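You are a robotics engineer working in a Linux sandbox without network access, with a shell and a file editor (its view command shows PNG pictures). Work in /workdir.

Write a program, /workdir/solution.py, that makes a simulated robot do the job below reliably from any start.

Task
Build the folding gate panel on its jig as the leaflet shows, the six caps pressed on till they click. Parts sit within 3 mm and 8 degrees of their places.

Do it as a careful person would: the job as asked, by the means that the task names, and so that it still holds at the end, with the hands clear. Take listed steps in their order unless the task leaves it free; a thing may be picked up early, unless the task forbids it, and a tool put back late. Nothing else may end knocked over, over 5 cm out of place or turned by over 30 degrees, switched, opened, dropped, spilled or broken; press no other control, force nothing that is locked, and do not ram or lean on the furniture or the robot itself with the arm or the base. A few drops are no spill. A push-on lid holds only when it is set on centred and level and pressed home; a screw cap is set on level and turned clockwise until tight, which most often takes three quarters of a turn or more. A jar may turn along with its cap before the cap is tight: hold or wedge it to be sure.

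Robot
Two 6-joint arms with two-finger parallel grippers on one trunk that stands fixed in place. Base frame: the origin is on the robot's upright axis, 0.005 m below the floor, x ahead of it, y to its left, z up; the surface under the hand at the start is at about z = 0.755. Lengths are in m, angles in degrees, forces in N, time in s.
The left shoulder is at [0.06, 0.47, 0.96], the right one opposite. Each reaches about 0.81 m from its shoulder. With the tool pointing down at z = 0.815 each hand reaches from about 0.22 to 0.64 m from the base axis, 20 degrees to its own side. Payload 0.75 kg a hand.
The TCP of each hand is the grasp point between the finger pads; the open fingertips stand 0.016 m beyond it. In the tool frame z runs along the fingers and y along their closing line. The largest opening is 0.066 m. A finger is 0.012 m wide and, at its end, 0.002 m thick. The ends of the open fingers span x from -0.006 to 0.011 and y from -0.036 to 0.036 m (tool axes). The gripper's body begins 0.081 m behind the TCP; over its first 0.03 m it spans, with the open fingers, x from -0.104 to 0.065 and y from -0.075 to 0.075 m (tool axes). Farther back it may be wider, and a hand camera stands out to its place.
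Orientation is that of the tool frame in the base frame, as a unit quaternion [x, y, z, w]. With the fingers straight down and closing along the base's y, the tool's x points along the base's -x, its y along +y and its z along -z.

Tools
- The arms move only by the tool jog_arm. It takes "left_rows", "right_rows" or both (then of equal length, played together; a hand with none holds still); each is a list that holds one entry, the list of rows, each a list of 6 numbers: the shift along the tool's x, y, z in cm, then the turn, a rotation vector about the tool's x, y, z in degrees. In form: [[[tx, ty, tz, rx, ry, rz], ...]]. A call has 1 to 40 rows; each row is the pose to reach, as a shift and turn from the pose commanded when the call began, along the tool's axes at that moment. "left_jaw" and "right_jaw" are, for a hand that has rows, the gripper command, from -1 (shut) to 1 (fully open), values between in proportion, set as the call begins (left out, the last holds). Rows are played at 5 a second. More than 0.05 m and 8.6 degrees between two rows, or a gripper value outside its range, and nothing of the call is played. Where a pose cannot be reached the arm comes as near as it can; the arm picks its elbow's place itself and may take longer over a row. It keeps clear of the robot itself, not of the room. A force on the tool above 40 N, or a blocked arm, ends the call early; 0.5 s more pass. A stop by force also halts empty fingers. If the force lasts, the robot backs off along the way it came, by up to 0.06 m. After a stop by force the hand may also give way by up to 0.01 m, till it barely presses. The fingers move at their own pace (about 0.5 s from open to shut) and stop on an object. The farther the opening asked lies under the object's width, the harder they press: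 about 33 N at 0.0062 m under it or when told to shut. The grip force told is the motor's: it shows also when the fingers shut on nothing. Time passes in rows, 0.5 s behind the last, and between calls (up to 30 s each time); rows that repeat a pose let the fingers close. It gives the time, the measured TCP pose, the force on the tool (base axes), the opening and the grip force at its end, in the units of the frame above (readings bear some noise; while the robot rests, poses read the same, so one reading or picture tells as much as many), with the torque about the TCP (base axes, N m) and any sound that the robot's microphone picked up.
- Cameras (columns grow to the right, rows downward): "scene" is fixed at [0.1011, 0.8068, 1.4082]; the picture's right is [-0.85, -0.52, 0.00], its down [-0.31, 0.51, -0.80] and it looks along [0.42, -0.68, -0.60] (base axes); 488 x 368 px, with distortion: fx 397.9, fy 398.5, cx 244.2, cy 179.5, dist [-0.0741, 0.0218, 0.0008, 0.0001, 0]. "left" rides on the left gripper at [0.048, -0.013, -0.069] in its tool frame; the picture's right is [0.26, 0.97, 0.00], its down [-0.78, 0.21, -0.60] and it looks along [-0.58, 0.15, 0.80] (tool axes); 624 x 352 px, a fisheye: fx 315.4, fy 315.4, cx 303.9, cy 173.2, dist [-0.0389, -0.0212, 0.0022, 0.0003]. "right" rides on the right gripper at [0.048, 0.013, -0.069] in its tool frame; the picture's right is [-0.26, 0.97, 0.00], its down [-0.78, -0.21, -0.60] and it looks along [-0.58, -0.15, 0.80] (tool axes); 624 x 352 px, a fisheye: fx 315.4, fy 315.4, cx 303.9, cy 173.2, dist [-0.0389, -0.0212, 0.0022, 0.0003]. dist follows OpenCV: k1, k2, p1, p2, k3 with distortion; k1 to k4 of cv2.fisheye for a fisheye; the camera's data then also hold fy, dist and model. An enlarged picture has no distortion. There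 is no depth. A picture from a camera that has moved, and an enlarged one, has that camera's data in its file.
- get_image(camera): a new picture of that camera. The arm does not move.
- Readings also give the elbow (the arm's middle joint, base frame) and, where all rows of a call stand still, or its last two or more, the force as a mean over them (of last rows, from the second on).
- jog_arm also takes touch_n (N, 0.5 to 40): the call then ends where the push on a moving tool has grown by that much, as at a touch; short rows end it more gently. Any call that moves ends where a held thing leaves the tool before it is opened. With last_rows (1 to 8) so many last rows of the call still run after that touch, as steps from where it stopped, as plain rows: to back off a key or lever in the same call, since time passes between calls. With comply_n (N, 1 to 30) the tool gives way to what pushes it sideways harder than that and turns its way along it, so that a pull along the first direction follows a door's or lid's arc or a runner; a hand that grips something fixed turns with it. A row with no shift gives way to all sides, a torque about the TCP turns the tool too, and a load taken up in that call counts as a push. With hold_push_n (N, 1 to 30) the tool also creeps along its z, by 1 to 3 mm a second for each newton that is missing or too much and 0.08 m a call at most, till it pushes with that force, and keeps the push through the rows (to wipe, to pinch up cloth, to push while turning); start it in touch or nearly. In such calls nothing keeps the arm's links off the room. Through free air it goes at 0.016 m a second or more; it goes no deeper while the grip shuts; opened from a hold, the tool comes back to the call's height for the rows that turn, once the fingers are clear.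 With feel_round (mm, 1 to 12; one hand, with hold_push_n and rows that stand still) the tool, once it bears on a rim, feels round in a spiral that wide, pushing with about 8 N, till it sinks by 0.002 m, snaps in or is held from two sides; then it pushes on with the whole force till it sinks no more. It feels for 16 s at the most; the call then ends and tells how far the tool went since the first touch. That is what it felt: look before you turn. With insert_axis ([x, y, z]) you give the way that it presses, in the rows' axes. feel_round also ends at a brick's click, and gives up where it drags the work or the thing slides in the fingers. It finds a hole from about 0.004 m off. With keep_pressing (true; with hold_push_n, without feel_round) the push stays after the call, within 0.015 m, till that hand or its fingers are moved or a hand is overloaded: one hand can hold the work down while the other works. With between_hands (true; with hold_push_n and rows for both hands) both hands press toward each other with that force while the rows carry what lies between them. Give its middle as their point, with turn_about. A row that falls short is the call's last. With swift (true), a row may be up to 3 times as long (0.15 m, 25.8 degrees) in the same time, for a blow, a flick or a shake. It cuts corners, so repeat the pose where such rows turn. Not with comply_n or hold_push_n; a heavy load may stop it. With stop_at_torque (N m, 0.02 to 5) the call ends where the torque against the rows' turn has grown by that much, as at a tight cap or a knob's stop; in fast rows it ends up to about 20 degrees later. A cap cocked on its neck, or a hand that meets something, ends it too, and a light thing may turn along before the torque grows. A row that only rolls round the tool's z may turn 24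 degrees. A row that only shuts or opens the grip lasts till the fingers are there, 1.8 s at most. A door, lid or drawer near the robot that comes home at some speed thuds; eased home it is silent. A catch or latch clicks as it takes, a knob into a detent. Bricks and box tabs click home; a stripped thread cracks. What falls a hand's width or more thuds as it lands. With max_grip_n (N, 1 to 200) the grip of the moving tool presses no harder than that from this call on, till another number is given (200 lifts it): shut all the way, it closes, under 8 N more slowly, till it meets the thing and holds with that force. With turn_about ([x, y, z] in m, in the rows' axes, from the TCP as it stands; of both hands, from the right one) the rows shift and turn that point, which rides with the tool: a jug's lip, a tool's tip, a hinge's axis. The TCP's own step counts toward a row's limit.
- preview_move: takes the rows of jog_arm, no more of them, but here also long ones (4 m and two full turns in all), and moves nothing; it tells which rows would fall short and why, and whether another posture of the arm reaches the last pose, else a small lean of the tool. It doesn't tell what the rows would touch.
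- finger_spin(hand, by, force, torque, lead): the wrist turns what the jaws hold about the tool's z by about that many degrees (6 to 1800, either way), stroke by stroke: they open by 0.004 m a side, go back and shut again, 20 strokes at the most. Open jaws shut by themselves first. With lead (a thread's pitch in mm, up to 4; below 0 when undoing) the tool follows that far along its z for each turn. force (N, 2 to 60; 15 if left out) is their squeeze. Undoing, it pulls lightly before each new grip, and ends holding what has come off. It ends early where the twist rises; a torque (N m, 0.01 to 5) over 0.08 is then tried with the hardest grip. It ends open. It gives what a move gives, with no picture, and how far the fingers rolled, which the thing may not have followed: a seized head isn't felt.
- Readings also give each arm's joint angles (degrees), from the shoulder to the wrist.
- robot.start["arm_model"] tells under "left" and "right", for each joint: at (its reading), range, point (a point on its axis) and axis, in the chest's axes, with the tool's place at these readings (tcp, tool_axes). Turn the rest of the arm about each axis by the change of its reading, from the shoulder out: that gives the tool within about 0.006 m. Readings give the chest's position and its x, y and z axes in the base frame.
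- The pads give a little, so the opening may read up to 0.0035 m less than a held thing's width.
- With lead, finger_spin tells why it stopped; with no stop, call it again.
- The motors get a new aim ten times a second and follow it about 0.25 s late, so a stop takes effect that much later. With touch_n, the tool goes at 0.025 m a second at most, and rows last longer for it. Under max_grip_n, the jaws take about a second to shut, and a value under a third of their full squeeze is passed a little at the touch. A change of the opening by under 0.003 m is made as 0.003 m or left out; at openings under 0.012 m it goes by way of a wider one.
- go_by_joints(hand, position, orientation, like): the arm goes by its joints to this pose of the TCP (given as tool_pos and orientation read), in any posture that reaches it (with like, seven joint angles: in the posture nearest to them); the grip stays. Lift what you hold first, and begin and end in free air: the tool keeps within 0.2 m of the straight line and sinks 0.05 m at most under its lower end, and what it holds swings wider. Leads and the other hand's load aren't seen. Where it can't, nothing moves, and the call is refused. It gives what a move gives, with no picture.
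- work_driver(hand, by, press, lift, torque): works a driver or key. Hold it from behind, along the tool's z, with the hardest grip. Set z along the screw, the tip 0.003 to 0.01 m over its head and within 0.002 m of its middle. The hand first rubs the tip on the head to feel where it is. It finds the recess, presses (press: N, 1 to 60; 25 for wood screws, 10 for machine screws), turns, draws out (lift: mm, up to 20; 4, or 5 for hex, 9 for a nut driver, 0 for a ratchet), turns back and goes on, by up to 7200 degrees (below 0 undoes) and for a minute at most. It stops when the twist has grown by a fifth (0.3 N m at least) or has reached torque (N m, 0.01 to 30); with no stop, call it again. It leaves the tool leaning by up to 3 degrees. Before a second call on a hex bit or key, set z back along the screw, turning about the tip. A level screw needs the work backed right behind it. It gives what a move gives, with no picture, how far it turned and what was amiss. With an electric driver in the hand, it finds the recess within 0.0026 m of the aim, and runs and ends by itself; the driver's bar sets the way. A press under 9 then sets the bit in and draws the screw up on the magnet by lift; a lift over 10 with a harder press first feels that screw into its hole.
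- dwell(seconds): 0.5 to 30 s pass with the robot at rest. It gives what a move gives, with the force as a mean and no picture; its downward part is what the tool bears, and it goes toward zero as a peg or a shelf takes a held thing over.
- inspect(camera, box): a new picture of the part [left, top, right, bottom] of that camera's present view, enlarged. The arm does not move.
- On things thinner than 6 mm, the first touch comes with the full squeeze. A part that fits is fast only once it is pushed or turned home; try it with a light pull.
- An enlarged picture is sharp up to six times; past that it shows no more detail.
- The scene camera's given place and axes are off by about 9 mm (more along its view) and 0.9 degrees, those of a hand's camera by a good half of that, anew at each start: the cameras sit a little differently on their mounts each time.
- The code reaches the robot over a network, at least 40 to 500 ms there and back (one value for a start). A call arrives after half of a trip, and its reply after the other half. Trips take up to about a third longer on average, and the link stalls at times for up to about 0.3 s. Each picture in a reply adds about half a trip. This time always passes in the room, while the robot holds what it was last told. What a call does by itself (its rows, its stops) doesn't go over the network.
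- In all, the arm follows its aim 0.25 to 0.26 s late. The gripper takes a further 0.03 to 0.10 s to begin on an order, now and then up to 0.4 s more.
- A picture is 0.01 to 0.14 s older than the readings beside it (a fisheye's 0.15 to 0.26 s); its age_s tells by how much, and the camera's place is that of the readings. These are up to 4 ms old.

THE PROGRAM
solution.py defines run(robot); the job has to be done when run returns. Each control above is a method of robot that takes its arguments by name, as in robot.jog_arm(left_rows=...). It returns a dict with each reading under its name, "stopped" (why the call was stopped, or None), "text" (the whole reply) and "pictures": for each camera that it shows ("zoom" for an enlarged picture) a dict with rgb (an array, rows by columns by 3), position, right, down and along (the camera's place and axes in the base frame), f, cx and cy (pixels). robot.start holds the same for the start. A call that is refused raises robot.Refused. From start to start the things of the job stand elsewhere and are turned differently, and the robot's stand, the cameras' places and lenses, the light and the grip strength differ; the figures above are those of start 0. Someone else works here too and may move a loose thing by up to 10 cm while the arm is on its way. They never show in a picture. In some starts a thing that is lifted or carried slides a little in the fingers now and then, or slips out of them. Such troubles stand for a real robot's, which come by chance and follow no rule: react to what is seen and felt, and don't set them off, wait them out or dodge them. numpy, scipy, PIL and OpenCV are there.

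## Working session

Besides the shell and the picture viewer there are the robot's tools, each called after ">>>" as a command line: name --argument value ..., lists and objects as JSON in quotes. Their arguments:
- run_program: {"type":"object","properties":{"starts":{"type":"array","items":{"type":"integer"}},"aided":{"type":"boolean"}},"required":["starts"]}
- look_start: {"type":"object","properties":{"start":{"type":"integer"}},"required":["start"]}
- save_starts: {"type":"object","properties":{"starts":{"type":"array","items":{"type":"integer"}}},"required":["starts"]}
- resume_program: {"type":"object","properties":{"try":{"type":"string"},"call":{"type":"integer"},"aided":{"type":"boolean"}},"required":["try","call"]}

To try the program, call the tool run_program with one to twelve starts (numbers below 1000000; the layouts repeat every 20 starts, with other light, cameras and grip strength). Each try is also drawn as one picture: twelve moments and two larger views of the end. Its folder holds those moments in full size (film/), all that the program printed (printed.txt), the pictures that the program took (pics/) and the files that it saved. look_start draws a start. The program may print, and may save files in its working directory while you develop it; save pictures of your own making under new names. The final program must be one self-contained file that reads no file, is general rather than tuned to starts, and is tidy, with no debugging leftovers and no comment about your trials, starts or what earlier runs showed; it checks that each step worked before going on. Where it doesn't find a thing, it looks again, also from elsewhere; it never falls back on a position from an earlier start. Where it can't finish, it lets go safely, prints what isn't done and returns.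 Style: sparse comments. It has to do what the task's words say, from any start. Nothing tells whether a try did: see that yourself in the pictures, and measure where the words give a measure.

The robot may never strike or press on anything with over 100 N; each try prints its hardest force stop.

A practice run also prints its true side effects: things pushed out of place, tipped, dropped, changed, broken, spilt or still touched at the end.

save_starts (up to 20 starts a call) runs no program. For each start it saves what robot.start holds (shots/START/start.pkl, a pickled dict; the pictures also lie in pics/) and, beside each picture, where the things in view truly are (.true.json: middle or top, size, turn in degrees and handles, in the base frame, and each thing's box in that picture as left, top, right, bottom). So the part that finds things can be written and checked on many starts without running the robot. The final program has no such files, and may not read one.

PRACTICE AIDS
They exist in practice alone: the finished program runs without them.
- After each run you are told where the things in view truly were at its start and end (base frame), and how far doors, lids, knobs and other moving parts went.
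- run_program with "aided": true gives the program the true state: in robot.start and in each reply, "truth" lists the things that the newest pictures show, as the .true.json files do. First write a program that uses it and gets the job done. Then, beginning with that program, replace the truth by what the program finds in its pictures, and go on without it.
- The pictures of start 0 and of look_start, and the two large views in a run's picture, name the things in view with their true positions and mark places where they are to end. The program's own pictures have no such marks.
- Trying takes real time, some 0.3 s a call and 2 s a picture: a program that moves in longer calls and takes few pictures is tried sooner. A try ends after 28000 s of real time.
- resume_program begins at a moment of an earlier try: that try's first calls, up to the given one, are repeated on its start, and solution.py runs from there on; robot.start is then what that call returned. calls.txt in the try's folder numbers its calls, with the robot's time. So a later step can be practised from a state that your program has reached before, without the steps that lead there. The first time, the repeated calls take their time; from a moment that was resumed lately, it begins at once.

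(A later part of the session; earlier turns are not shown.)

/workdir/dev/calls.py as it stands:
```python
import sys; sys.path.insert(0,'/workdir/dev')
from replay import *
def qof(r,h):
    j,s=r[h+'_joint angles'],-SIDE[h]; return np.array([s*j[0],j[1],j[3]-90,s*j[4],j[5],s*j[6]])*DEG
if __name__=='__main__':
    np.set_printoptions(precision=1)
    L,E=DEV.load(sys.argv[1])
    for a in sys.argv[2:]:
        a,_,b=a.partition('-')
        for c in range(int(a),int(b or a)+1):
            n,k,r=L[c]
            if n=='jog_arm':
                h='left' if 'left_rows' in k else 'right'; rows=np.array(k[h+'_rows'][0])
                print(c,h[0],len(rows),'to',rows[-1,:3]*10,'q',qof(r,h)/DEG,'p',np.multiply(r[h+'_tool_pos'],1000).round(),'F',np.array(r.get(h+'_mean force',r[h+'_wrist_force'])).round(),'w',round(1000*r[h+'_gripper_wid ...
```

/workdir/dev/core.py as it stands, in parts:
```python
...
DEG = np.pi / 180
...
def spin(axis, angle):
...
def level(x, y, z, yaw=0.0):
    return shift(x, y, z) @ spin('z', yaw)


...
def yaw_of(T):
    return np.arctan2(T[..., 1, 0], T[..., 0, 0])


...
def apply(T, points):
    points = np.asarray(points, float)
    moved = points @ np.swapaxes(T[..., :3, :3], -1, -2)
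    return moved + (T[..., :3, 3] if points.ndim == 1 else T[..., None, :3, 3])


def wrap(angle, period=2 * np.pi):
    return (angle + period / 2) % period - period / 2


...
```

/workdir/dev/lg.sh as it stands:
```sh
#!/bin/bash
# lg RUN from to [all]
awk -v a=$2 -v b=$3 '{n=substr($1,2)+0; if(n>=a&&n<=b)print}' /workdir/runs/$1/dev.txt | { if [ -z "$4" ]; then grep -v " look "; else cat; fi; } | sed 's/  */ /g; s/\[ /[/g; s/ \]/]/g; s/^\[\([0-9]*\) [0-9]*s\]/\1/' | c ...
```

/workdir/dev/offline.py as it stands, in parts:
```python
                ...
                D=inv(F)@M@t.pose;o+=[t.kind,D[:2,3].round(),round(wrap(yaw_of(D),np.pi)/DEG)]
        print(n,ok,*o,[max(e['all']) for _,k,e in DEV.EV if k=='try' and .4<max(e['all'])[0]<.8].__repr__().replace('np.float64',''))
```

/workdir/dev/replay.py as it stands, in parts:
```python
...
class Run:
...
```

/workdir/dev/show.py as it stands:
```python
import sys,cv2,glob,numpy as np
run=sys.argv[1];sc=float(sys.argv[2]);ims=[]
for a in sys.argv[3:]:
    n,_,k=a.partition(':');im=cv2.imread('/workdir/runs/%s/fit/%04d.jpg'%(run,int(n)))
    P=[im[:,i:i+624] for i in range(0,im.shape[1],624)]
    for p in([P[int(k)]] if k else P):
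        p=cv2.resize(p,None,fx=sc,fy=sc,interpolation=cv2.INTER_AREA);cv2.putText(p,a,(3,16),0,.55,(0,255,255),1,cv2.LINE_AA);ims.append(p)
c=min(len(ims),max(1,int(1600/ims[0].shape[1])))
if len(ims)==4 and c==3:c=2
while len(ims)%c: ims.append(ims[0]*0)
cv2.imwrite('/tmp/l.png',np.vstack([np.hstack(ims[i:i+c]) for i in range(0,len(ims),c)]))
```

>>> run_program --starts '[20,21,22,24,28,35,37,11]' --aided true

```text
start 20: the program ran to its end; ended at 2244 s after 1557 calls; force stops 1, the hardest at 40 N; side effects: none; picture: runs/020_start20/film.png
truly, at the start (base frame, m): gate jig middle [0.495, 0.057, 0.766], turned 5.0 degrees; gate post middle [0.518, 0.382, 0.782], turned -62.0 degrees; gate post middle [0.495, 0.425, 0.782], turned -62.0 degrees; gate post middle [0.472, 0.467, 0.782], turned -62.0 degrees; riveted slat middle [0.558, -0.192, 0.782], turned -82.0 degrees; plain slat middle [0.553, -0.152, 0.779], turned -82.0 degrees; riveted slat middle [0.569, -0.273, 0.782], turned -82.0 degrees; plain slat middle [0.564, -0.233, 0.779], turned -82.0 degrees; brass spacer middle [0.467, 0.287, 0.778], turned -62.0 degrees; brass spacer middle [0.52, 0.315, 0.778], turned -62.0 degrees; brass spacer middle [0.573, 0.344, 0.778], turned -62.0 degrees; brass spacer middle [0.626, 0.372, 0.778], turned -62.0 degrees; press cap middle [0.463, -0.354, 0.774], turned 174.0 degrees; press cap middle [0.514, -0.337, 0.774], turned 8.0 degrees; press cap middle [0.548, -0.319, 0.774], turned 51.0 degrees; press cap middle [0.587, -0.315, 0.774], turned -26.0 degrees
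truly, at the end (base frame, m): gate jig middle [0.491, 0.061, 0.766], turned 6.0 degrees; gate post middle [0.491, 0.061, 0.785], turned 6.0 degrees; gate post middle [0.614, 0.074, 0.785], turned 6.0 degrees; gate post middle [0.366, 0.047, 0.785], turned 7.0 degrees; riveted slat middle [0.552, 0.068, 0.789], turned -30.0 degrees; plain slat middle [0.553, 0.067, 0.79], turned -138.0 degrees; riveted slat middle [0.429, 0.054, 0.789], turned -30.0 degrees; plain slat middle [0.429, 0.054, 0.79], turned 43.0 degrees; brass spacer middle [0.623, -0.011, 0.786], turned -116.0 degrees; brass spacer middle [0.356, 0.131, 0.786], turned -36.0 degrees; brass spacer middle [0.605, 0.159, 0.79], turned -90.0 degrees; brass spacer middle [0.376, -0.038, 0.79], turned -132.0 degrees; press cap middle [0.605, 0.158, 0.799], turned -105.0 degrees; press cap middle [0.482, 0.145, 0.799], turned 58.0 degrees; press cap middle [0.742, -0.22, 0.763], turned -38.0 degrees; press cap middle [0.357, 0.131, 0.799], turned -5.0 degrees
Trying again: the post does not go on.
Trying again: the jig is not where it should be.
Trying again: stopped in row 3 (left hand): the force on the tool passed its limit at 40 N (the readings are from after the stop).
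Trying again: the left arm cannot reach there.
Trying again: the jig is not where it should be.
Trying again: the jig is not where it should be.
Trying again: the spacer does not lie as it should.
Trying again: the jig is not where it should be.
Trying again: the cap did not click.
Trying again: the cap did not click.
Trying again: the cap is not where it should be.
Trying again: the cap lies another way round.
Trying again: no arm can bring a cap to its place.
Trying again: no arm can bring a cap to its place.
Trying again: no arm can bring a cap to its place.
Trying again: no arm can bring a cap to its place.
Trying again: no arm can bring a cap to its place.
Trying again: no arm can bring a cap to its place.
Trying again: no arm can bring a cap to its place.
Trying again: no arm can bring a cap to its place.
Trying again: no arm can bring a cap to its place.
Trying again: no arm can bring a cap to its place.
Trying again: no arm can bring a cap to its place.
Trying again: no arm can bring a cap to its place.
Trying again: no arm can bring a cap to its place.
Trying again: no arm can bring a cap to its place.
Trying again: no arm can bring a cap to its place.
Trying again: no arm can bring a cap to its place.
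Trying again: no arm can bring a cap to its place.
Trying again: no arm can bring a cap to its place.
Trying again: no arm can bring a cap to its place.
Trying again: no arm can bring a cap to its place.
Trying again: no arm can bring a cap to its place.
Trying again: no arm can bring a cap to its place.
Trying again: no arm can bring a cap to its place.
Giving up: a cap could not be fitted.
Not fitted: 1 x cap
real 3503 s cpu 122 s

start 21: the program ran to its end; ended at 689 s after 453 calls; force stops 0; side effects: none; picture: runs/020_start21/film.png
truly, at the start (base frame, m): gate jig middle [0.451, -0.649, 0.77], turned -146.0 degrees; gate post middle [0.732, -0.482, 0.786], turned -133.0 degrees; gate post middle [0.764, -0.447, 0.786], turned -133.0 degrees; gate post middle [0.797, -0.411, 0.786], turned -133.0 degrees; riveted slat middle [0.293, -0.852, 0.785], turned -137.0 degrees; plain slat middle [0.323, -0.824, 0.782], turned -137.0 degrees; riveted slat middle [0.232, -0.908, 0.785], turned -137.0 degrees; plain slat middle [0.262, -0.88, 0.782], turned -137.0 degrees; brass spacer middle [0.625, -0.465, 0.781], turned -133.0 degrees; brass spacer middle [0.669, -0.506, 0.781], turned -133.0 degrees; brass spacer middle [0.713, -0.546, 0.781], turned -133.0 degrees; brass spacer middle [0.757, -0.587, 0.781], turned -133.0 degrees; press cap middle [0.137, -0.809, 0.766], turned -103.0 degrees; press cap middle [0.109, -0.827, 0.766], turned -49.0 degrees; press cap middle [0.195, -0.918, 0.777], turned -177.0 degrees; press cap middle [0.206, -0.961, 0.777], turned -47.0 degrees
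truly, at the end (base frame, m): gate jig middle [0.451, -0.649, 0.77], turned -146.0 degrees; gate post middle [0.555, -0.58, 0.789], turned -146.0 degrees; gate post middle [0.451, -0.649, 0.789], turned -146.0 degrees; gate post middle [0.345, -0.698, 0.785], turned -56.0 degrees; riveted slat middle [0.398, -0.685, 0.794], turned -3.0 degrees; plain slat middle [0.398, -0.686, 0.797], turned -109.0 degrees; riveted slat middle [0.503, -0.614, 0.792], turned -3.0 degrees; plain slat middle [0.503, -0.615, 0.793], turned 70.0 degrees; brass spacer middle [0.299, -0.646, 0.797], turned 148.0 degrees; brass spacer middle [0.713, -0.546, 0.781], turned -133.0 degrees; brass spacer middle [0.757, -0.587, 0.781], turned -133.0 degrees
Trying again: the post does not lie as it should.
Trying again: the plain slat does not lie as it should.
Trying again: the slat is of the other sort.
Trying again: no arm can bring a plain slat to its place.
Trying again: no arm can bring a plain slat to its place.
Trying again: no arm can bring a plain slat to its place.
Trying again: no arm can bring a plain slat to its place.
Trying again: no arm can bring a plain slat to its place.
Trying again: no arm can bring a plain slat to its place.
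Trying again: no arm can bring a plain slat to its place.
Trying again: no arm can bring a plain slat to its place.
Trying again: no arm can bring a plain slat to its place.
Trying again: no arm can bring a plain slat to its place.
Trying again: no arm can bring a plain slat to its place.
Trying again: no arm can bring a plain slat to its place.
Trying again: no arm can bring a plain slat to its place.
Trying again: no arm can bring a plain slat to its place.
Trying again: no arm can bring a plain slat to its place.
Trying again: no arm can bring a plain slat to its place.
Trying again: no arm can bring a plain slat to its place.
Giving up: a plain slat could not be fitted.
Not fitted: 1 x plain slat, 2 x spacer, 6 x cap
real 859 s cpu 47 s

start 22: the program ran to its end; ended at 1529 s after 884 calls; force stops 0; side effects: none; picture: runs/020_start22/film.png
truly, at the start (base frame, m): gate jig middle [0.493, -0.083, 0.761], turned 168.0 degrees; gate post middle [0.536, 0.216, 0.777], turned -97.0 degrees; gate post middle [0.542, 0.263, 0.777], turned -97.0 degrees; gate post middle [0.548, 0.311, 0.777], turned -97.0 degrees; riveted slat middle [0.464, -0.348, 0.777], turned -105.0 degrees; plain slat middle [0.475, -0.309, 0.774], turned -105.0 degrees; riveted slat middle [0.442, -0.427, 0.777], turned -105.0 degrees; plain slat middle [0.453, -0.388, 0.774], turned -105.0 degrees; brass spacer middle [0.44, 0.167, 0.773], turned -97.0 degrees; brass spacer middle [0.499, 0.16, 0.773], turned -97.0 degrees; brass spacer middle [0.559, 0.152, 0.773], turned -97.0 degrees; brass spacer middle [0.618, 0.145, 0.773], turned -97.0 degrees; press cap middle [0.326, -0.453, 0.769], turned -15.0 degrees; press cap middle [0.367, -0.45, 0.769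], turned -75.0 degrees; press cap middle [0.407, -0.475, 0.769], turned -15.0 degrees; press cap middle [0.448, -0.487, 0.769], turned -15.0 degrees
truly, at the end (base frame, m): gate jig middle [0.493, -0.083, 0.761], turned 168.0 degrees; gate post middle [0.616, -0.109, 0.78], turned 167.0 degrees; gate post middle [0.494, -0.082, 0.78], turned 168.0 degrees; gate post middle [0.371, -0.055, 0.78], turned 168.0 degrees; riveted slat middle [0.432, -0.069, 0.784], turned 131.0 degrees; plain slat middle [0.432, -0.069, 0.785], turned -156.0 degrees; riveted slat middle [0.555, -0.096, 0.784], turned 131.0 degrees; plain slat middle [0.554, -0.096, 0.785], turned -156.0 degrees; brass spacer middle [0.598, -0.192, 0.781], turned -89.0 degrees; brass spacer middle [0.39, 0.028, 0.781], turned -130.0 degrees; brass spacer middle [0.353, -0.138, 0.785], turned -122.0 degrees; press cap middle [0.39, 0.028, 0.794], turned 144.0 degrees; press cap middle [0.597, -0.192, 0.794], turned -136.0 degrees; press cap middle [0.512, 0.001, 0.794], turned 94.0 degrees; press cap middle [0.634, -0.026, 0.795], turned -26.0 degrees; press cap middle [0.475, -0.166, 0.794], turned -175.0 degrees
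Trying again: the post slipped out.
Trying again: the cap lies another way round.
Trying again: no arm can press on the cap.
Trying again: no arm can press on the cap.
Trying again: no arm can press on the cap.
Trying again: no arm can press on the cap.
Trying again: no arm can press on the cap.
Trying again: no arm can press on the cap.
Trying again: no arm can press on the cap.
Trying again: no arm can press on the cap.
Trying again: no arm can press on the cap.
Trying again: no arm can press on the cap.
Trying again: no arm can press on the cap.
Trying again: no arm can press on the cap.
Trying again: no arm can press on the cap.
Trying again: no arm can press on the cap.
Trying again: no arm can press on the cap.
Trying again: no arm can press on the cap.
Trying again: no arm can press on the cap.
Trying again: no arm can press on the cap.
Trying again: no arm can press on the cap.
Trying again: no arm can press on the cap.
Trying again: no arm can press on the cap.
Trying again: no arm can press on the cap.
Trying again: no arm can press on the cap.
Trying again: no arm can press on the cap.
Trying again: no arm can press on the cap.
Trying again: no arm can press on the cap.
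Trying again: no arm can press on the cap.
Trying again: no arm can press on the cap.
Giving up: a cap could not be fitted.
Not fitted: 1 x cap
real 2352 s cpu 95 s

start 24: the program ran to its end; ended at 120 s after 63 calls; force stops 1, the hardest at 40 N; side effects: none; picture: runs/020_start24/film.png
truly, at the start (base frame, m): gate jig middle [0.449, -0.693, 0.77], turned 136.0 degrees; gate post middle [0.724, -0.542, 0.786], turned -162.0 degrees; gate post middle [0.77, -0.527, 0.786], turned -162.0 degrees; gate post middle [0.815, -0.512, 0.786], turned -162.0 degrees; riveted slat middle [0.268, -0.843, 0.786], turned -144.0 degrees; plain slat middle [0.301, -0.819, 0.783], turned -144.0 degrees; riveted slat middle [0.202, -0.891, 0.786], turned -144.0 degrees; plain slat middle [0.235, -0.867, 0.783], turned -144.0 degrees; brass spacer middle [0.639, -0.475, 0.782], turned -162.0 degrees; brass spacer middle [0.658, -0.532, 0.782], turned -162.0 degrees; brass spacer middle [0.676, -0.589, 0.782], turned -162.0 degrees; brass spacer middle [0.695, -0.646, 0.782], turned -162.0 degrees; press cap middle [0.091, -0.849, 0.778], turned 0.0 degrees; press cap middle [0.12, -0.873, 0.778], turned -54.0 degrees; press cap middle [0.129, -0.915, 0.778], turned -98.0 degrees; press cap middle [0.169, -0.941, 0.778], turned -54.0 degrees
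truly, at the end (base frame, m): gate jig middle [0.449, -0.693, 0.77], turned 136.0 degrees; gate post middle [0.724, -0.542, 0.786], turned -162.0 degrees; gate post middle [0.77, -0.527, 0.786], turned -162.0 degrees; gate post middle [0.815, -0.512, 0.786], turned -162.0 degrees; riveted slat middle [0.268, -0.843, 0.786], turned -144.0 degrees; plain slat middle [0.301, -0.819, 0.783], turned -144.0 degrees; riveted slat middle [0.202, -0.891, 0.786], turned -144.0 degrees; plain slat middle [0.235, -0.867, 0.783], turned -144.0 degrees; brass spacer middle [0.639, -0.475, 0.782], turned -162.0 degrees; brass spacer middle [0.658, -0.532, 0.782], turned -162.0 degrees; brass spacer middle [0.676, -0.589, 0.782], turned -162.0 degrees; brass spacer middle [0.695, -0.646, 0.782], turned -162.0 degrees; press cap middle [0.091, -0.849, 0.778], turned 0.0 degrees; press cap middle [0.12, -0.873, 0.778], turned -54.0 degrees; press cap middle [0.129, -0.915, 0.778], turned -98.0 degrees; press cap middle [0.169, -0.941, 0.778], turned -54.0 degrees
Trying again: stopped in row 4 (right hand): the force on the tool passed its limit at 40 N (the readings are from after the stop).
Trying again: the right arm cannot reach there.
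Trying again: the right arm cannot reach there.
Trying again: the right arm cannot reach there.
Trying again: the right arm cannot reach there.
Trying again: the right arm cannot reach there.
Trying again: the right arm cannot reach there.
Trying again: the right arm cannot reach there.
Trying again: the right arm cannot reach there.
Trying again: the right arm cannot reach there.
Trying again: the right arm cannot reach there.
Trying again: the right arm cannot reach there.
Trying again: the right arm cannot reach there.
Trying again: the right arm cannot reach there.
Trying again: the right arm cannot reach there.
Trying again: the right arm cannot reach there.
Trying again: the right arm cannot reach there.
Trying again: the right arm cannot reach there.
Trying again: the right arm cannot reach there.
Trying again: the right arm cannot reach there.
Trying again: the right arm cannot reach there.
Trying again: the right arm cannot reach there.
Trying again: the right arm cannot reach there.
Trying again: the right arm cannot reach there.
Trying again: the right arm cannot reach there.
Giving up: a post could not be fitted.
While withdrawing: the right arm cannot reach there.
Not fitted: 3 x post, 2 x riveted slat, 2 x plain slat, 4 x spacer, 6 x cap
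real 111 s cpu 12 s

start 28: the program ran to its end; ended at 1280 s after 906 calls; force stops 0; side effects: none; picture: runs/020_start28/film.png
truly, at the start (base frame, m): gate jig middle [0.412, 0.003, 0.761], turned -87.0 degrees; gate post middle [0.34, 0.319, 0.777], turned -89.0 degrees; gate post middle [0.339, 0.367, 0.777], turned -89.0 degrees; gate post middle [0.339, 0.415, 0.777], turned -89.0 degrees; riveted slat middle [0.405, -0.247, 0.777], turned -87.0 degrees; plain slat middle [0.403, -0.206, 0.774], turned -87.0 degrees; riveted slat middle [0.409, -0.328, 0.777], turned -87.0 degrees; plain slat middle [0.407, -0.287, 0.774], turned -87.0 degrees; brass spacer middle [0.251, 0.257, 0.773], turned -89.0 degrees; brass spacer middle [0.311, 0.258, 0.773], turned -89.0 degrees; brass spacer middle [0.371, 0.259, 0.773], turned -89.0 degrees; brass spacer middle [0.431, 0.26, 0.773], turned -89.0 degrees; press cap middle [0.315, -0.364, 0.768], turned -164.0 degrees; press cap middle [0.349, -0.388, 0.768], turned 3.0 degrees; press cap middle [0.278, -0.401, 0.758], turned -89.0 degrees; press cap middle [0.426, -0.371, 0.768], turned -125.0 degrees
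truly, at the end (base frame, m): gate jig middle [0.412, 0.003, 0.761], turned -87.0 degrees; gate post middle [0.406, 0.128, 0.78], turned 93.0 degrees; gate post middle [0.418, -0.122, 0.78], turned -87.0 degrees; gate post middle [0.413, 0.004, 0.78], turned 93.0 degrees; riveted slat middle [0.415, -0.059, 0.784], turned 56.0 degrees; plain slat middle [0.415, -0.059, 0.785], turned 129.0 degrees; riveted slat middle [0.409, 0.066, 0.784], turned -123.0 degrees; plain slat middle [0.41, 0.066, 0.785], turned 129.0 degrees; brass spacer middle [0.503, -0.118, 0.785], turned -108.0 degrees; brass spacer middle [0.321, 0.124, 0.785], turned -78.0 degrees; brass spacer middle [0.333, -0.126, 0.781], turned -33.0 degrees; press cap middle [0.328, -0.001, 0.794], turned -174.0 degrees; press cap middle [0.321, 0.124, 0.795], turned -65.0 degrees; press cap middle [0.278, -0.401, 0.758], turned -89.0 degrees; press cap middle [0.491, 0.133, 0.794], turned -75.0 degrees; press cap middle [0.497, 0.008, 0.794], turned -6.0 degrees
Trying again: the riveted slat does not lie as it should.
Trying again: the riveted slat does not lie as it should.
Trying again: the right arm cannot reach there.
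Trying again: the cap does not lie as it should.
Trying again: the cap lies another way round.
Trying again: no arm can bring a cap to its place.
Trying again: the cap lies another way round.
Trying again: no arm can press on the cap.
Trying again: no arm can press on the cap.
Trying again: the cap lies another way round.
Trying again: the fingers missed the cap.
Trying again: no arm can bring a cap to its place.
Trying again: no arm can press on the cap.
Trying again: no arm can press on the cap.
Trying again: no arm can press on the cap.
Trying again: no arm can bring a cap to its place.
Trying again: no arm can bring a cap to its place.
Trying again: no arm can bring a cap to its place.
Trying again: no arm can bring a cap to its place.
Trying again: no arm can bring a cap to its place.
Trying again: no arm can bring a cap to its place.
Trying again: no arm can press on the cap.
Trying again: no arm can press on the cap.
Trying again: no arm can press on the cap.
Trying again: no arm can bring a cap to its place.
Trying again: no arm can bring a cap to its place.
Trying again: no arm can bring a cap to its place.
Trying again: no arm can bring a cap to its place.
Trying again: no arm can bring a cap to its place.
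Trying again: no arm can bring a cap to its place.
Trying again: no arm can press on the cap.
Trying again: no arm can press on the cap.
Trying again: no arm can press on the cap.
Trying again: no arm can bring a cap to its place.
Trying again: no arm can bring a cap to its place.
Giving up: a cap could not be fitted.
Not fitted: 3 x cap
real 2007 s cpu 94 s

start 35: the program ran to its end; ended at 1800 s after 1097 calls; force stops 0; side effects: none; picture: runs/020_start35/film.png
truly, at the start (base frame, m): gate jig middle [0.516, -0.039, 0.752], turned 14.0 degrees; gate post middle [0.573, 0.286, 0.768], turned -77.0 degrees; gate post middle [0.562, 0.333, 0.768], turned -77.0 degrees; gate post middle [0.551, 0.38, 0.768], turned -77.0 degrees; riveted slat middle [0.527, -0.273, 0.768], turned -89.0 degrees; plain slat middle [0.526, -0.232, 0.765], turned -89.0 degrees; riveted slat middle [0.528, -0.355, 0.768], turned -89.0 degrees; plain slat middle [0.527, -0.314, 0.765], turned -89.0 degrees; brass spacer middle [0.499, 0.207, 0.764], turned -77.0 degrees; brass spacer middle [0.557, 0.221, 0.764], turned -77.0 degrees; brass spacer middle [0.616, 0.235, 0.764], turned -77.0 degrees; brass spacer middle [0.674, 0.248, 0.764], turned -77.0 degrees; press cap middle [0.389, -0.282, 0.749], turned 64.0 degrees; press cap middle [0.465, -0.388, 0.76], turned 4.0 degrees; press cap middle [0.5, -0.429, 0.76], turned 123.0 degrees; press cap middle [0.55, -0.41, 0.76], turned 1.0 degrees
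truly, at the end (base frame, m): gate jig middle [0.516, -0.039, 0.752], turned 14.0 degrees; gate post middle [0.637, -0.008, 0.771], turned -166.0 degrees; gate post middle [0.516, -0.039, 0.771], turned -166.0 degrees; gate post middle [0.396, -0.098, 0.768], turned -76.0 degrees; riveted slat middle [0.576, -0.024, 0.775], turned -22.0 degrees; plain slat middle [0.526, -0.232, 0.765], turned -89.0 degrees; riveted slat middle [0.456, -0.054, 0.779], turned 158.0 degrees; plain slat middle [0.527, -0.314, 0.765], turned -89.0 degrees; brass spacer middle [0.658, -0.09, 0.772], turned -117.0 degrees; brass spacer middle [0.371, 0.023, 0.758], turned 146.0 degrees; brass spacer middle [0.369, 0.029, 0.762], turned 154.0 degrees; brass spacer middle [0.372, 0.015, 0.767], turned -137.0 degrees; press cap middle [0.389, -0.282, 0.749], turned 64.0 degrees; press cap middle [0.465, -0.388, 0.76], turned 4.0 degrees; press cap middle [0.5, -0.429, 0.76], turned 123.0 degrees; press cap middle [0.55, -0.41, 0.76], turned 1.0 degrees
Trying again: the post is not where it should be.
Trying again: the post slipped out.
Trying again: the spacer does not lie as it should.
Trying again: the spacer does not lie as it should.
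Trying again: the riveted slat does not lie as it should.
Trying again: the riveted slat does not lie as it should.
Trying again: the riveted slat does not lie as it should.
Trying again: the riveted slat does not lie as it should.
Trying again: the riveted slat does not lie as it should.
Trying again: the riveted slat does not lie as it should.
Trying again: the riveted slat does not lie as it should.
Trying again: the riveted slat does not lie as it should.
Trying again: the riveted slat does not lie as it should.
Trying again: the riveted slat does not lie as it should.
Trying again: the riveted slat does not lie as it should.
Trying again: the riveted slat does not lie as it should.
Trying again: the riveted slat does not lie as it should.
Trying again: the riveted slat does not lie as it should.
Trying again: the riveted slat does not lie as it should.
Trying again: the riveted slat does not lie as it should.
Trying again: the riveted slat does not lie as it should.
Trying again: the riveted slat does not lie as it should.
Trying again: the riveted slat does not lie as it should.
Giving up: a riveted slat could not be fitted.
Not fitted: 1 x riveted slat, 2 x plain slat, 2 x spacer, 6 x cap
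real 2226 s cpu 76 s

start 37: the program ran to its end; ended at 805 s after 528 calls; force stops 0; side effects: none; picture: runs/020_start37/film.png
truly, at the start (base frame, m): gate jig middle [0.476, -0.079, 0.752], turned -93.0 degrees; gate post middle [0.483, 0.208, 0.768], turned -81.0 degrees; gate post middle [0.476, 0.255, 0.768], turned -81.0 degrees; gate post middle [0.469, 0.303, 0.768], turned -81.0 degrees; riveted slat middle [0.444, -0.327, 0.767], turned -93.0 degrees; plain slat middle [0.446, -0.286, 0.764], turned -93.0 degrees; riveted slat middle [0.44, -0.409, 0.767], turned -93.0 degrees; plain slat middle [0.442, -0.368, 0.764], turned -93.0 degrees; brass spacer middle [0.403, 0.135, 0.763], turned -81.0 degrees; brass spacer middle [0.463, 0.144, 0.763], turned -81.0 degrees; brass spacer middle [0.522, 0.153, 0.763], turned -81.0 degrees; brass spacer middle [0.581, 0.162, 0.763], turned -81.0 degrees; press cap middle [0.359, -0.437, 0.759], turned -16.0 degrees; press cap middle [0.387, -0.479, 0.759], turned 98.0 degrees; press cap middle [0.507, -0.489, 0.759], turned -162.0 degrees; press cap middle [0.304, -0.456, 0.749], turned 86.0 degrees
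truly, at the end (base frame, m): gate jig middle [0.476, -0.079, 0.752], turned -93.0 degrees; gate post middle [0.47, -0.204, 0.771], turned -93.0 degrees; gate post middle [0.482, 0.046, 0.771], turned 87.0 degrees; gate post middle [0.476, -0.08, 0.771], turned -93.0 degrees; riveted slat middle [0.478, -0.017, 0.774], turned -129.0 degrees; plain slat middle [0.472, -0.143, 0.775], turned 124.0 degrees; riveted slat middle [0.472, -0.142, 0.774], turned 51.0 degrees; plain slat middle [0.478, -0.016, 0.775], turned 124.0 degrees; brass spacer middle [0.385, -0.201, 0.771], turned -61.0 degrees; brass spacer middle [0.521, 0.153, 0.763], turned -81.0 degrees; brass spacer middle [0.581, 0.162, 0.763], turned -81.0 degrees; press cap middle [0.359, -0.437, 0.759], turned -16.0 degrees; press cap middle [0.387, -0.479, 0.759], turned 98.0 degrees; press cap middle [0.507, -0.489, 0.759], turned -162.0 degrees; press cap middle [0.304, -0.456, 0.749], turned 86.0 degrees; press cap middle [0.453, -0.484, 0.759], turned -38.0 degrees
Trying again: the plain slat does not lie as it should.
Trying again: the slat is of the other sort.
Trying again: no arm can bring a plain slat to its place.
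Trying again: no arm can bring a plain slat to its place.
Trying again: no arm can bring a plain slat to its place.
Trying again: no arm can bring a plain slat to its place.
Trying again: no arm can bring a plain slat to its place.
Trying again: no arm can bring a plain slat to its place.
Trying again: no arm can bring a plain slat to its place.
Trying again: no arm can bring a plain slat to its place.
Trying again: no arm can bring a plain slat to its place.
Trying again: no arm can bring a plain slat to its place.
Trying again: no arm can bring a plain slat to its place.
Trying again: no arm can bring a plain slat to its place.
Trying again: no arm can bring a plain slat to its place.
Trying again: no arm can bring a plain slat to its place.
Trying again: no arm can bring a plain slat to its place.
Trying again: no arm can bring a plain slat to its place.
Trying again: no arm can bring a plain slat to its place.
Giving up: a plain slat could not be fitted.
Not fitted: 1 x plain slat, 2 x spacer, 6 x cap
real 1078 s cpu 68 s

start 11: the program ran to its end; ended at 1070 s after 778 calls; force stops 0; side effects: none; picture: runs/020_start11/film.png
truly, at the start (base frame, m): gate jig middle [0.525, 0.083, 0.768], turned -78.0 degrees; gate post middle [0.447, 0.348, 0.784], turned -79.0 degrees; gate post middle [0.438, 0.395, 0.784], turned -79.0 degrees; gate post middle [0.429, 0.442, 0.784], turned -79.0 degrees; riveted slat middle [0.557, -0.165, 0.783], turned -78.0 degrees; plain slat middle [0.549, -0.125, 0.78], turned -78.0 degrees; riveted slat middle [0.575, -0.245, 0.783], turned -78.0 degrees; plain slat middle [0.566, -0.205, 0.78], turned -78.0 degrees; brass spacer middle [0.37, 0.272, 0.779], turned -79.0 degrees; brass spacer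 middle [0.429, 0.284, 0.779], turned -79.0 degrees; brass spacer middle [0.488, 0.295, 0.779], turned -79.0 degrees; brass spacer middle [0.547, 0.306, 0.779], turned -79.0 degrees; press cap middle [0.484, -0.322, 0.775], turned 12.0 degrees; press cap middle [0.525, -0.313, 0.775], turned 12.0 degrees; press cap middle [0.572, -0.324, 0.775], turned 61.0 degrees; press cap middle [0.616, -0.3, 0.775], turned -148.0 degrees
truly, at the end (base frame, m): gate jig middle [0.525, 0.083, 0.768], turned -78.0 degrees; gate post middle [0.498, 0.204, 0.787], turned 102.0 degrees; gate post middle [0.524, 0.082, 0.787], turned 102.0 degrees; gate post middle [0.55, -0.039, 0.787], turned 102.0 degrees; riveted slat middle [0.511, 0.143, 0.79], turned 66.0 degrees; plain slat middle [0.511, 0.143, 0.791], turned -42.0 degrees; riveted slat middle [0.537, 0.022, 0.79], turned -114.0 degrees; plain slat middle [0.537, 0.022, 0.791], turned -41.0 degrees; brass spacer middle [0.467, -0.057, 0.787], turned -22.0 degrees; brass spacer middle [0.581, 0.222, 0.787], turned -41.0 degrees; brass spacer middle [0.488, 0.295, 0.779], turned -79.0 degrees; brass spacer middle [0.547, 0.306, 0.779], turned -79.0 degrees; press cap middle [0.484, -0.322, 0.775], turned 12.0 degrees; press cap middle [0.525, -0.313, 0.775], turned 12.0 degrees; press cap middle [0.572, -0.324, 0.775], turned 61.0 degrees; press cap middle [0.689, -0.278, 0.775], turned 12.0 degrees
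Trying again: the riveted slat does not lie as it should.
Trying again: the riveted slat does not lie as it should.
Trying again: the riveted slat does not lie as it should.
Trying again: the riveted slat slipped out.
Trying again: the riveted slat does not lie as it should.
Trying again: the plain slat does not lie as it should.
Trying again: the slat is of the other sort.
Trying again: no arm can bring a plain slat to its place.
Trying again: no arm can bring a plain slat to its place.
Trying again: no arm can bring a plain slat to its place.
Trying again: no arm can bring a plain slat to its place.
Trying again: no arm can bring a plain slat to its place.
Trying again: no arm can bring a plain slat to its place.
Trying again: no arm can bring a plain slat to its place.
Trying again: no arm can bring a plain slat to its place.
Trying again: no arm can bring a plain slat to its place.
Trying again: no arm can bring a plain slat to its place.
Trying again: no arm can bring a plain slat to its place.
Trying again: no arm can bring a plain slat to its place.
Trying again: no arm can bring a plain slat to its place.
Trying again: no arm can bring a plain slat to its place.
Trying again: no arm can bring a plain slat to its place.
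Trying again: no arm can bring a plain slat to its place.
Trying again: no arm can bring a plain slat to its place.
Giving up: a plain slat could not be fitted.
Not fitted: 1 x plain slat, 2 x spacer, 6 x cap
real 1489 s cpu 96 s
```

```bash
cd /workdir
for s in 11 37 28 21; do echo == $s; grep -B1 "does not lie" runs/020_start$s/dev.txt | grep PUT | sed 's/  */ /g'; done; W=150 dev/lg.sh 020_start37 480 530 all | head -24
```

```text
== 11
[479 685s] PUT 0.82/305 [ 0.14 -0.09 0.22 0.66 -0.13 3.96]
[521 733s] PUT 0.83/307 [ 0.57 -0.86 0.4 0.35 -0.92 5.31]
[557 773s] PUT 0.83/304 [-0.64 0.48 0.39 0.29 0.43 4.73]
[615 844s] PUT 0.84/299 [-0.93 -0.05 0.3 0.95 -0.1 4.3 ]
[743 1007s] PUT 0.75/292 [ 1.46 -0.38 4.56 -0.33 -0.43 0.23]
== 37
[442 683s] PUT 0.80/249 [-0.33 -0.65 3.98 -0.87 -0.68 0.65]
== 28
[327 501s] PUT 0.86/289 [ 0.63 -0.22 0.09 1.27 -0.25 4.04]
[361 539s] PUT 0.86/291 [-0.21 -0.65 0.09 0.29 -0.7 4.76]
[748 1065s] PUT 0.48/100 [0.48 0.18 0. ]
== 21
[159 225s] PUT 0.87/207 [ 9.64 -0.97 -2.7 4.11 -1.08 -6.79]
[395 564s] PUT 0.97/261 [ 1.39 -0.21 8.81 0.16 -0.38 0.33]
480 look r reach 3 match 641/762 cam [0.21 -0.1 -0.04 0.06 -0.03 -0.03]
480 retry 0.89 0.10 0.67 0.37 2 [-1.9 -1.38 0.28]
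480 load 0.89 0.10/146 w 15 [-0.07 0.59 -0.21 -0.22 -0. 0.1]
490 SETTLED [0.53 -0.3 1.11 1.25 -1.4 0.45] play 0.07
491 DOWN 11.5 [1.38 0.4 -0.36 1.95 -0.48 -0.35] push -0.18
492 DOWN 8.0 [-0.89 0.83 -0.12 0.23 -0.9 0.94] push -2.26
494 look r reach 3 match 640/742 cam [-0.47 -0.11 -0.2 -0.04 0.05 0.03]
494 load 0.91 0.60/137 w 15 [0.13 -0.42 -0.21 1.36 0. 0.]
494 SEEN [-1.2 0.88 -7.49 -0.12 -0.93 -1.64]
498 look r reach 3 match 630/759 cam [0.1 -0.12 -0.05 0.04 0.07 0.04]
498 retry 0.82 0.17 0.82 0.4 1 [1.26 0.51 0.93]
498 load 0.82 0.40/141 w 15 [0.42 1.73 1.22 -1.78 0.07 0.48]
508 SETTLED [-0.1 -0.69 0.26 -0.43 -0.24 -3.4] play 0.00
509 DOWN 11.5 [0.82 0.91 0.9 0.93 0.73 -0.63] push 0.12
510 DOWN 8.0 [-0.09 0.83 1.85 -0.13 0.88 1.14] push 0.52
512 look r reach 3 match 637/746 cam [-0.04 0.06 0.08 -0.05 -0.04 -0.05]
512 load 0.87 0.60/135 w 15 [-0.05 0.06 -0.02 -0.17 0. -0.02]
512 SEEN [-0.23 0.92 -2.83 -0.31 1.04 -4.27]
513 DOWN 5.5 [-0.26 0.6 0.94 -0.55 1.02 -0.82] push -0.13
514 DOWN -0.5 [-0.05 0.54 1.14 -0.45 1.14 -0.25] push -0.15
519 look r reach 4 match 1103/1226 cam [-0.06 -0.59 0.31 -0.06 0.06 -0.06]
519 PUT 0.97/272 [0.84 -0.93 -0.29 0.26 -0.93 -0.27]
519 DONE plain slat ((-1, 1), (0, -1))
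524 look r reach 8 match 837/1022 cam [0.41 0.13 -0.27 -0.16 -0.17 0.1]
```

```bash
cd /workdir && cat > dev/tr.py <<'E'
import sys; sys.path.insert(0,'/workdir/dev')
from rivets import *
# tr.py RUN name calls... : truth (jig frame) and map
run=sys.argv[1]; R=Run(run); name=sys.argv[2]
for c in map(int,sys.argv[3:]):
    T=R.L[c][2].get('truth') or []; j=[t for t in T if 'jig' in t['name']] or [t for t in R.L[0][2]['truth'] if 'jig' in t['name']]; j=j[0]
    J=level(*np.multiply(j['centre'][:2],1000),1000*j['foot_top_z'][0],j['yaw']*DEG); k=R.looks[max(x for x in R.looks if x<=c)]; P=k['bodies'][0][1]
    if abs(wrap(yaw_of(J)-yaw_of(P)))>1.5: J=J@spin('z',np.pi)
    print(c,'T',' '.join('%s(%.0f,%.0f,%.0f y%.0f t%.0f)'%(t['name'][:2],*apply(inv(J),np.multiply(t['centre'],1000)),wrap(t['yaw']*DEG-yaw_of(J),np.pi)/DEG,t['tilt']) for t in T if t['name'].endswith(name)))
    print('    M',' '.join('%s(%.0f,%.0f,%.0f y%.0f t%.0f m%.1f)'%(b[0][:2],*apply(inv(P)@b[1],[0,0,{'post':15.5,'riveted slat':5,'cap':7}.get(b[0],2)]),wrap(yaw_of(inv(P)@b[1]),np.pi)/DEG,np.arccos(min(1,b[1][2,2]))/DEG,b[4]) for b in k['bodies'] if b[0].endswith(name)))
E
python dev/tr.py 020_start11 "riveted slat" 479 521 557;python dev/tr.py 020_start11 "plain slat" 743; python dev/tr.py 020_start37 "plain slat" 442;  python dev/tr.py 020_start28 "riveted slat" 327; python dev/tr.py 020_start21 "post" 159; python dev/show.py 020_start11 1 479
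```

```text
479 T ri(64,1,33 y-36 t0) ri(-62,-0,33 y-36 t0)
    M ri(64,1,34 y-37 t0 m0.8) ri(-62,-0,36 y-37 t1 m0.8)
521 T ri(64,1,33 y-36 t0) ri(-63,0,33 y-36 t0)
    M ri(64,1,34 y-37 t0 m0.8) ri(-62,-1,36 y-36 t1 m0.8)
557 T ri(64,1,33 y-36 t0) ri(-63,1,33 y-36 t0)
    M ri(64,1,34 y-37 t0 m0.8) ri(-62,1,36 y-36 t1 m0.8)
743 T pl(62,1,34 y36 t0) pl(-62,1,34 y37 t0)
    M pl(-62,1,37 y37 t1 m0.8) pl(62,0,34 y36 t0 m0.8)
442 T pl(-208,19,23 y0 t0) pl(63,0,34 y37 t0)
    M pl(63,1,37 y36 t1 m0.8) pl(-208,20,22 y-0 t0 m0.0)
327 T ri(-249,20,26 y0 t0) ri(63,-1,33 y-36 t0)
    M ri(63,-1,36 y-36 t1 m0.9) ri(-249,20,26 y-0 t0 m0.9)
159 T ga(125,0,30 y0 t0) ga(-0,-0,30 y0 t0) ga(-114,-5,33 y-2 t57)
    M po(125,-0,30 y0 t0 m1.0) po(0,-0,30 y0 t0 m0.9) po(-118,-1,25 y2 t1 m0.9)
```

View /tmp/l.png

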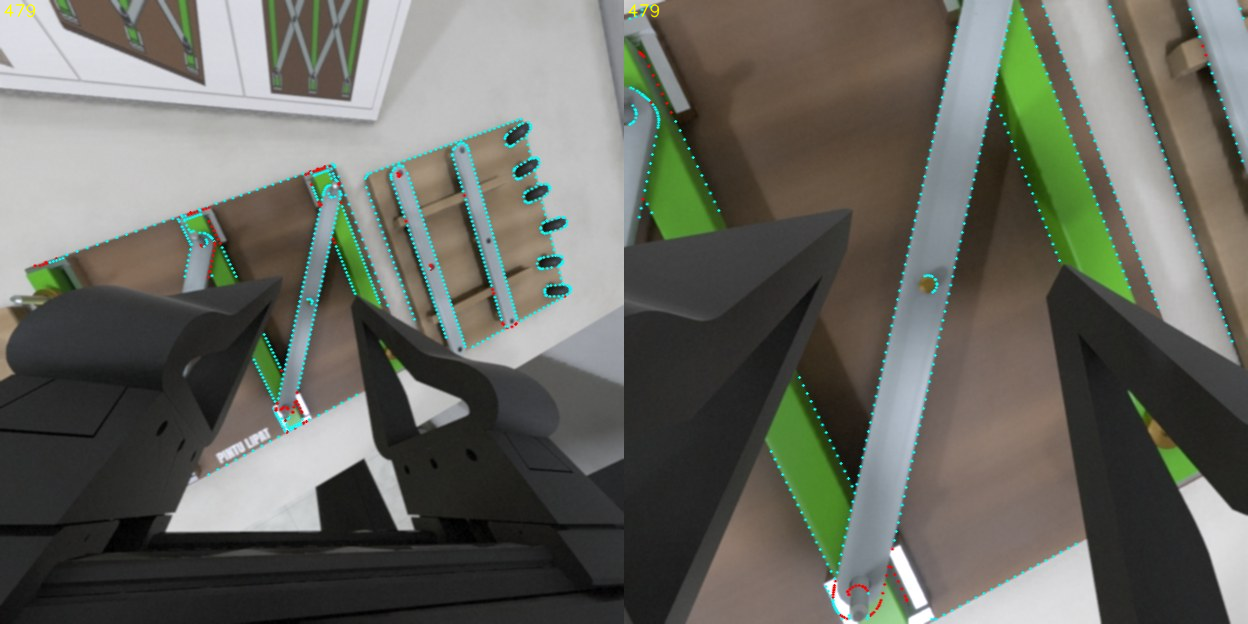

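```bash
cd /workdir && W=120 dev/lg.sh 020_start21 100 159 | grep -v "DOWN" | head -24; python - <<'E'
import sys; sys.path.insert(0,'/workdir/dev')
from rivets import *
for run,a,b in(('020_start21',100,160),('020_start35',130,330)):
    R=Run(run); print(run,[(c,max(t['tilt'] for t in R.L[c][2]['truth'] if 'post' in t['name']),round(np.arcsin(R.looks[c]['tool'][2,1])/DEG),round(R.looks[c]['opening'])) for c in sorted(R.looks) if a<=c<b and any('post' in t['name'] for t in R.L[c][2]['truth'])])
E
grep "PLAN post\|PUT\|TROUBLE" runs/020_start35/dev.txt | head -14 | sed 's/  */ /g' | cut -c1-110
```

```text
101 SETTLED [-0.22 0.13 -1.47 -0.32 0.07 -0.46] play 0.35
105 load 0.95 0.88/260 w 15 [0.22 0.09 -0.78 1.38 -0.19 0.32]
105 SEEN [1.55 -0.83 -6.88 1.28 -1.08 -1.59]
109 load 0.97 0.91/272 w 15 [-0.07 -0.04 -0.11 0.01 -0. -0.05]
113 SETTLED [-0.45 0.06 -0.09 0.46 0.62 -1.41] play 0.03
117 load 0.93 0.91/261 w 15 [0.04 0.04 0.06 -0.01 -0.09 -0.07]
117 SEEN [0.65 0.34 -2.82 0.89 0.48 -4.26]
123 PUT 0.91/240 [0.28 -0.44 -0.79 -0. -0.45 1.89]
123 DONE post ((0, 0),)
123 PLAN post right tilt 40 off -48 cost 11.79 
127 part 0.80 0.89/265 w 50 [-0.17 0.22 0. 0. 0. 0.06]
130 part 0.93 0.84/282 w 28 [0. 0.04 0. 0. 0. -0.02]
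135 TAKE miss [-0.17 0.29 0.38] push 0.78
139 retry 0.74 0.30 0.74 0.22 1 [-0.35 1.75 -2.21]
139 load 0.74 0.30/283 w 15 [5.3 5.59 -9.66 0.43 -0.87 0.11]
144 retry 0.74 0.30 0.75 0.33 0 [-0.79 -1.36 2.77]
144 load 0.74 0.30/280 w 15 [1.55 1.4 -2.94 0.08 0.19 0.06]
144 guides
147 retry 0.75 0.34 0.75 0.34 1 [-0.51 0.32 0.45]
147 load 0.75 0.34/275 w 15 [-0.02 0.92 -0.07 -0.8 -0.05 -0.5]
149 SETTLED [-0.68 0.61 -1.61 -0.69 0.61 -1.16] play 0.14
153 retry 0.81 0.31 0.81 0.28 1 [0.28 -0.46 -0.18]
153 load 0.81 0.31/226 w 15 [0.18 -0.04 -0.47 -0.23 -0.06 -0.17]
153 SEEN [-0.65 0.33 -6.21 -0.2 0.6 -7.3]
020_start21 [(105, 1, 0, 15), (109, 1, 1, 15), (117, 1, 1, 15), (123, 0, 1, 50), (127, 0, -20, 50), (130, 0, -20, 28), (139, 22, -20, 15), (144, 21, -19, 15), (147, 21, -19, 15), (153, 21, -19, 15), (159, 57, -18, 50)]
020_start35 [(137, 90, 0, 66), (140, 90, 0, 50), (143, 90, 0, 28), (150, 90, 0, 13), (155, 91, -1, 13), (158, 91, -1, 13), (165, 91, 0, 13), (171, 90, -1, 50), (175, 90, 0, 50), (178, 90, 0, 28), (186, 90, 0, 16), (189, 90, 0, 16), (192, 90, 0, 16), (199, 90, -1, 50), (204, 90, 0, 50), (207, 90, 0, 28), (214, 90, -1, 16), (218, 90, 0, 16), (221, 90, 0, 16), (228, 90, -1, 16), (232, 90, -1, 16), (238, 90, -1, 16), (245, 90, -1, 50), (250, 90, 0, 50), (253, 90, 0, 28), (261, 90, 1, 16), (265, 90, 1, 16), (268, 90, 1, 16), (275, 90, 2, 16), (282, 90, 2, 50), (287, 90, 0, 66), (290, 90, 0, 66), (293, 90, 0, 50), (296, 90, 0, 28), (303, 90, 0, 16), (307, 90, 1, 16), (310, 90, 0, 16), (316, 90, 1, 16), (322, 90, 1, 50), (327, 90, 0, 66)]
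[30 65s] PLAN post left tilt 40 off -60 cost 9.11 
[34 80s] TROUBLE the post is not where it should be
[41 91s] PLAN post left tilt 40 off -60 cost 9.15 
[76 154s] PUT 0.95/206 [ 0.23 0.45 -0.6 0.45 0.44 2.21]
[76 154s] PLAN post left tilt 35 off -12 cost 0.97 
[112 227s] PUT 0.94/263 [ 0.63 -0.87 -0.77 0.49 -0.88 0.46]
[112 227s] PLAN post left tilt 27 off 0 cost 0.49 
[130 266s] TROUBLE the post slipped out
[137 277s] PLAN post left tilt 27 off 0 cost 0.21 
[171 339s] PUT 0.60/278 [-0.7 -0.57 -2.63 -1.6 -0.68 -9.59]
[245 465s] PUT 0.85/60 [0.14 0.21 0. ]
[282 528s] PUT 0.03/58 [0. 0. 0.]
[282 528s] TROUBLE the spacer does not lie as it should
[322 592s] PUT 0.07/55 [0. 0. 0.]
```

```bash
cd /workdir && W=130 dev/lg.sh 020_start24 0 63 all | sed 's/np.float64//g' | uniq | head -30; python dev/calls.py 020_start24 58-63
```

```text
8 fingers 1.0 87 [-0.61 3.32 -10.26] [162. 178. 182.]
8 jig [((0.14), 211), ((0.31), 197), ((0.02), 162), ((0.01), 94)]
12 fingers 1.0 87 [0.16 0.09 -0.14] [162. 178. 182.]
12 jig [((0.84), 305), ((0.45), 220), ((0.07), 278), ((0.84), 304)]
12 look r reach 3 match 255/304 cam [-0.01 -0. 0.02 0. 0. 0.]
15 look r reach 20 match 230/296 cam [-3.65 8.41 -0.83 0.59 0.23 0.16]
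18 look r reach 11 match 1615/1758 cam [1.47 -3.36 2.56 -0.32 -0.03 -0.13]
21 look r reach 8 match 253/300 cam [1.69 -0.08 5.08 -0.31 0.38 0.03]
24 look r reach 8 match 1138/1168 cam [-0.05 -0.39 1.11 0.05 -0.1 0.01]
27 look r reach 8 match 1043/1076 cam [1.13 -0.27 -0.47 -0.09 -0.27 0.]
27 PLAN post right tilt 27 off -12 cost 5.16 
30 look r reach 10 match 970/1067 cam [2.82 -0.25 -1.81 0.04 -0.42 0.01]
30 part 0.86 0.79/270 w 50 [0.45 0.14 0. 0. 0. -0.07]
33 look r reach 5 match 789/855 cam [0.58 0.02 0.19 -0.09 -0.02 0.]
33 part 0.90 0.83/310 w 28 [0.27 -0.02 0. 0. 0. -0.08]
35 STOPPED stopped in row 4 (right hand): the force on the tool passed its limit at 40 N (the readings are from after the stop); t
36 TROUBLE stopped in row 4 (right hand): the force on the tool passed its limit at 40 N (the readings are from after the stop)
37 TROUBLE the right arm cannot reach there
38 TROUBLE the right arm cannot reach there
39 TROUBLE the right arm cannot reach there
40 TROUBLE the right arm cannot reach there
41 TROUBLE the right arm cannot reach there
42 TROUBLE the right arm cannot reach there
43 TROUBLE the right arm cannot reach there
44 TROUBLE the right arm cannot reach there
45 TROUBLE the right arm cannot reach there
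46 TROUBLE the right arm cannot reach there
47 TROUBLE the right arm cannot reach there
48 TROUBLE the right arm cannot reach there
49 TROUBLE the right arm cannot reach there
58 r 4 to [ 0.  0. -0.] q [  2.   68.2 -66.6 -23.8  71.  -97.8] p [ 723. -523.  833.] F [ 1. -0.  2.] w 28 []
59 r 4 to [ 0. -0.  0.] q [  2.   68.2 -66.6 -23.8  71.  -97.8] p [ 723. -523.  833.] F [ 1. -0.  2.] w 28 []
60 r 4 to [-0.  0.  0.] q [  2.   68.2 -66.6 -23.8  71.  -97.8] p [ 723. -523.  833.] F [1. 0. 2.] w 28 []
61 r 4 to [ 0. -0. -0.] q [  2.   68.2 -66.6 -23.8  71.  -97.8] p [ 723. -523.  833.] F [1. 0. 2.] w 28 []
62 r 5 to [ 16.3  -2.3 -46.8] q [  2.1  61.7 -60.1 -23.3  71.8 -98. ] p [ 712. -521.  865.] F [19.  0. -3.] w 28 []
63 r 16 to [ -19.6  281.  -310.4] q [  0.1 -19.9  17.   -0.5  83.  -98. ] p [ 348. -471. 1081.] F [ 8. -0.  3.] w 28 []
```

```bash
cd /workdir && ls runs/020_start24/film | tr '\n' ' '; python -c "
import cv2,glob,numpy as np
f=sorted(glob.glob('/workdir/runs/020_start24/film/*')); ims=[cv2.resize(cv2.imread(x),(520,390)) for x in (f[0],f[-2],f[-1])]; cv2.imwrite('/tmp/l.png',np.hstack(ims))"
```

```text
00_0s.png 01_16s.png 02_22s.png 03_37s.png 04_51s.png 05_64s.png 06_70s.png 07_81s.png 08_91s.png 09_102s.png 10_109s.png 11_120s.png 
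```

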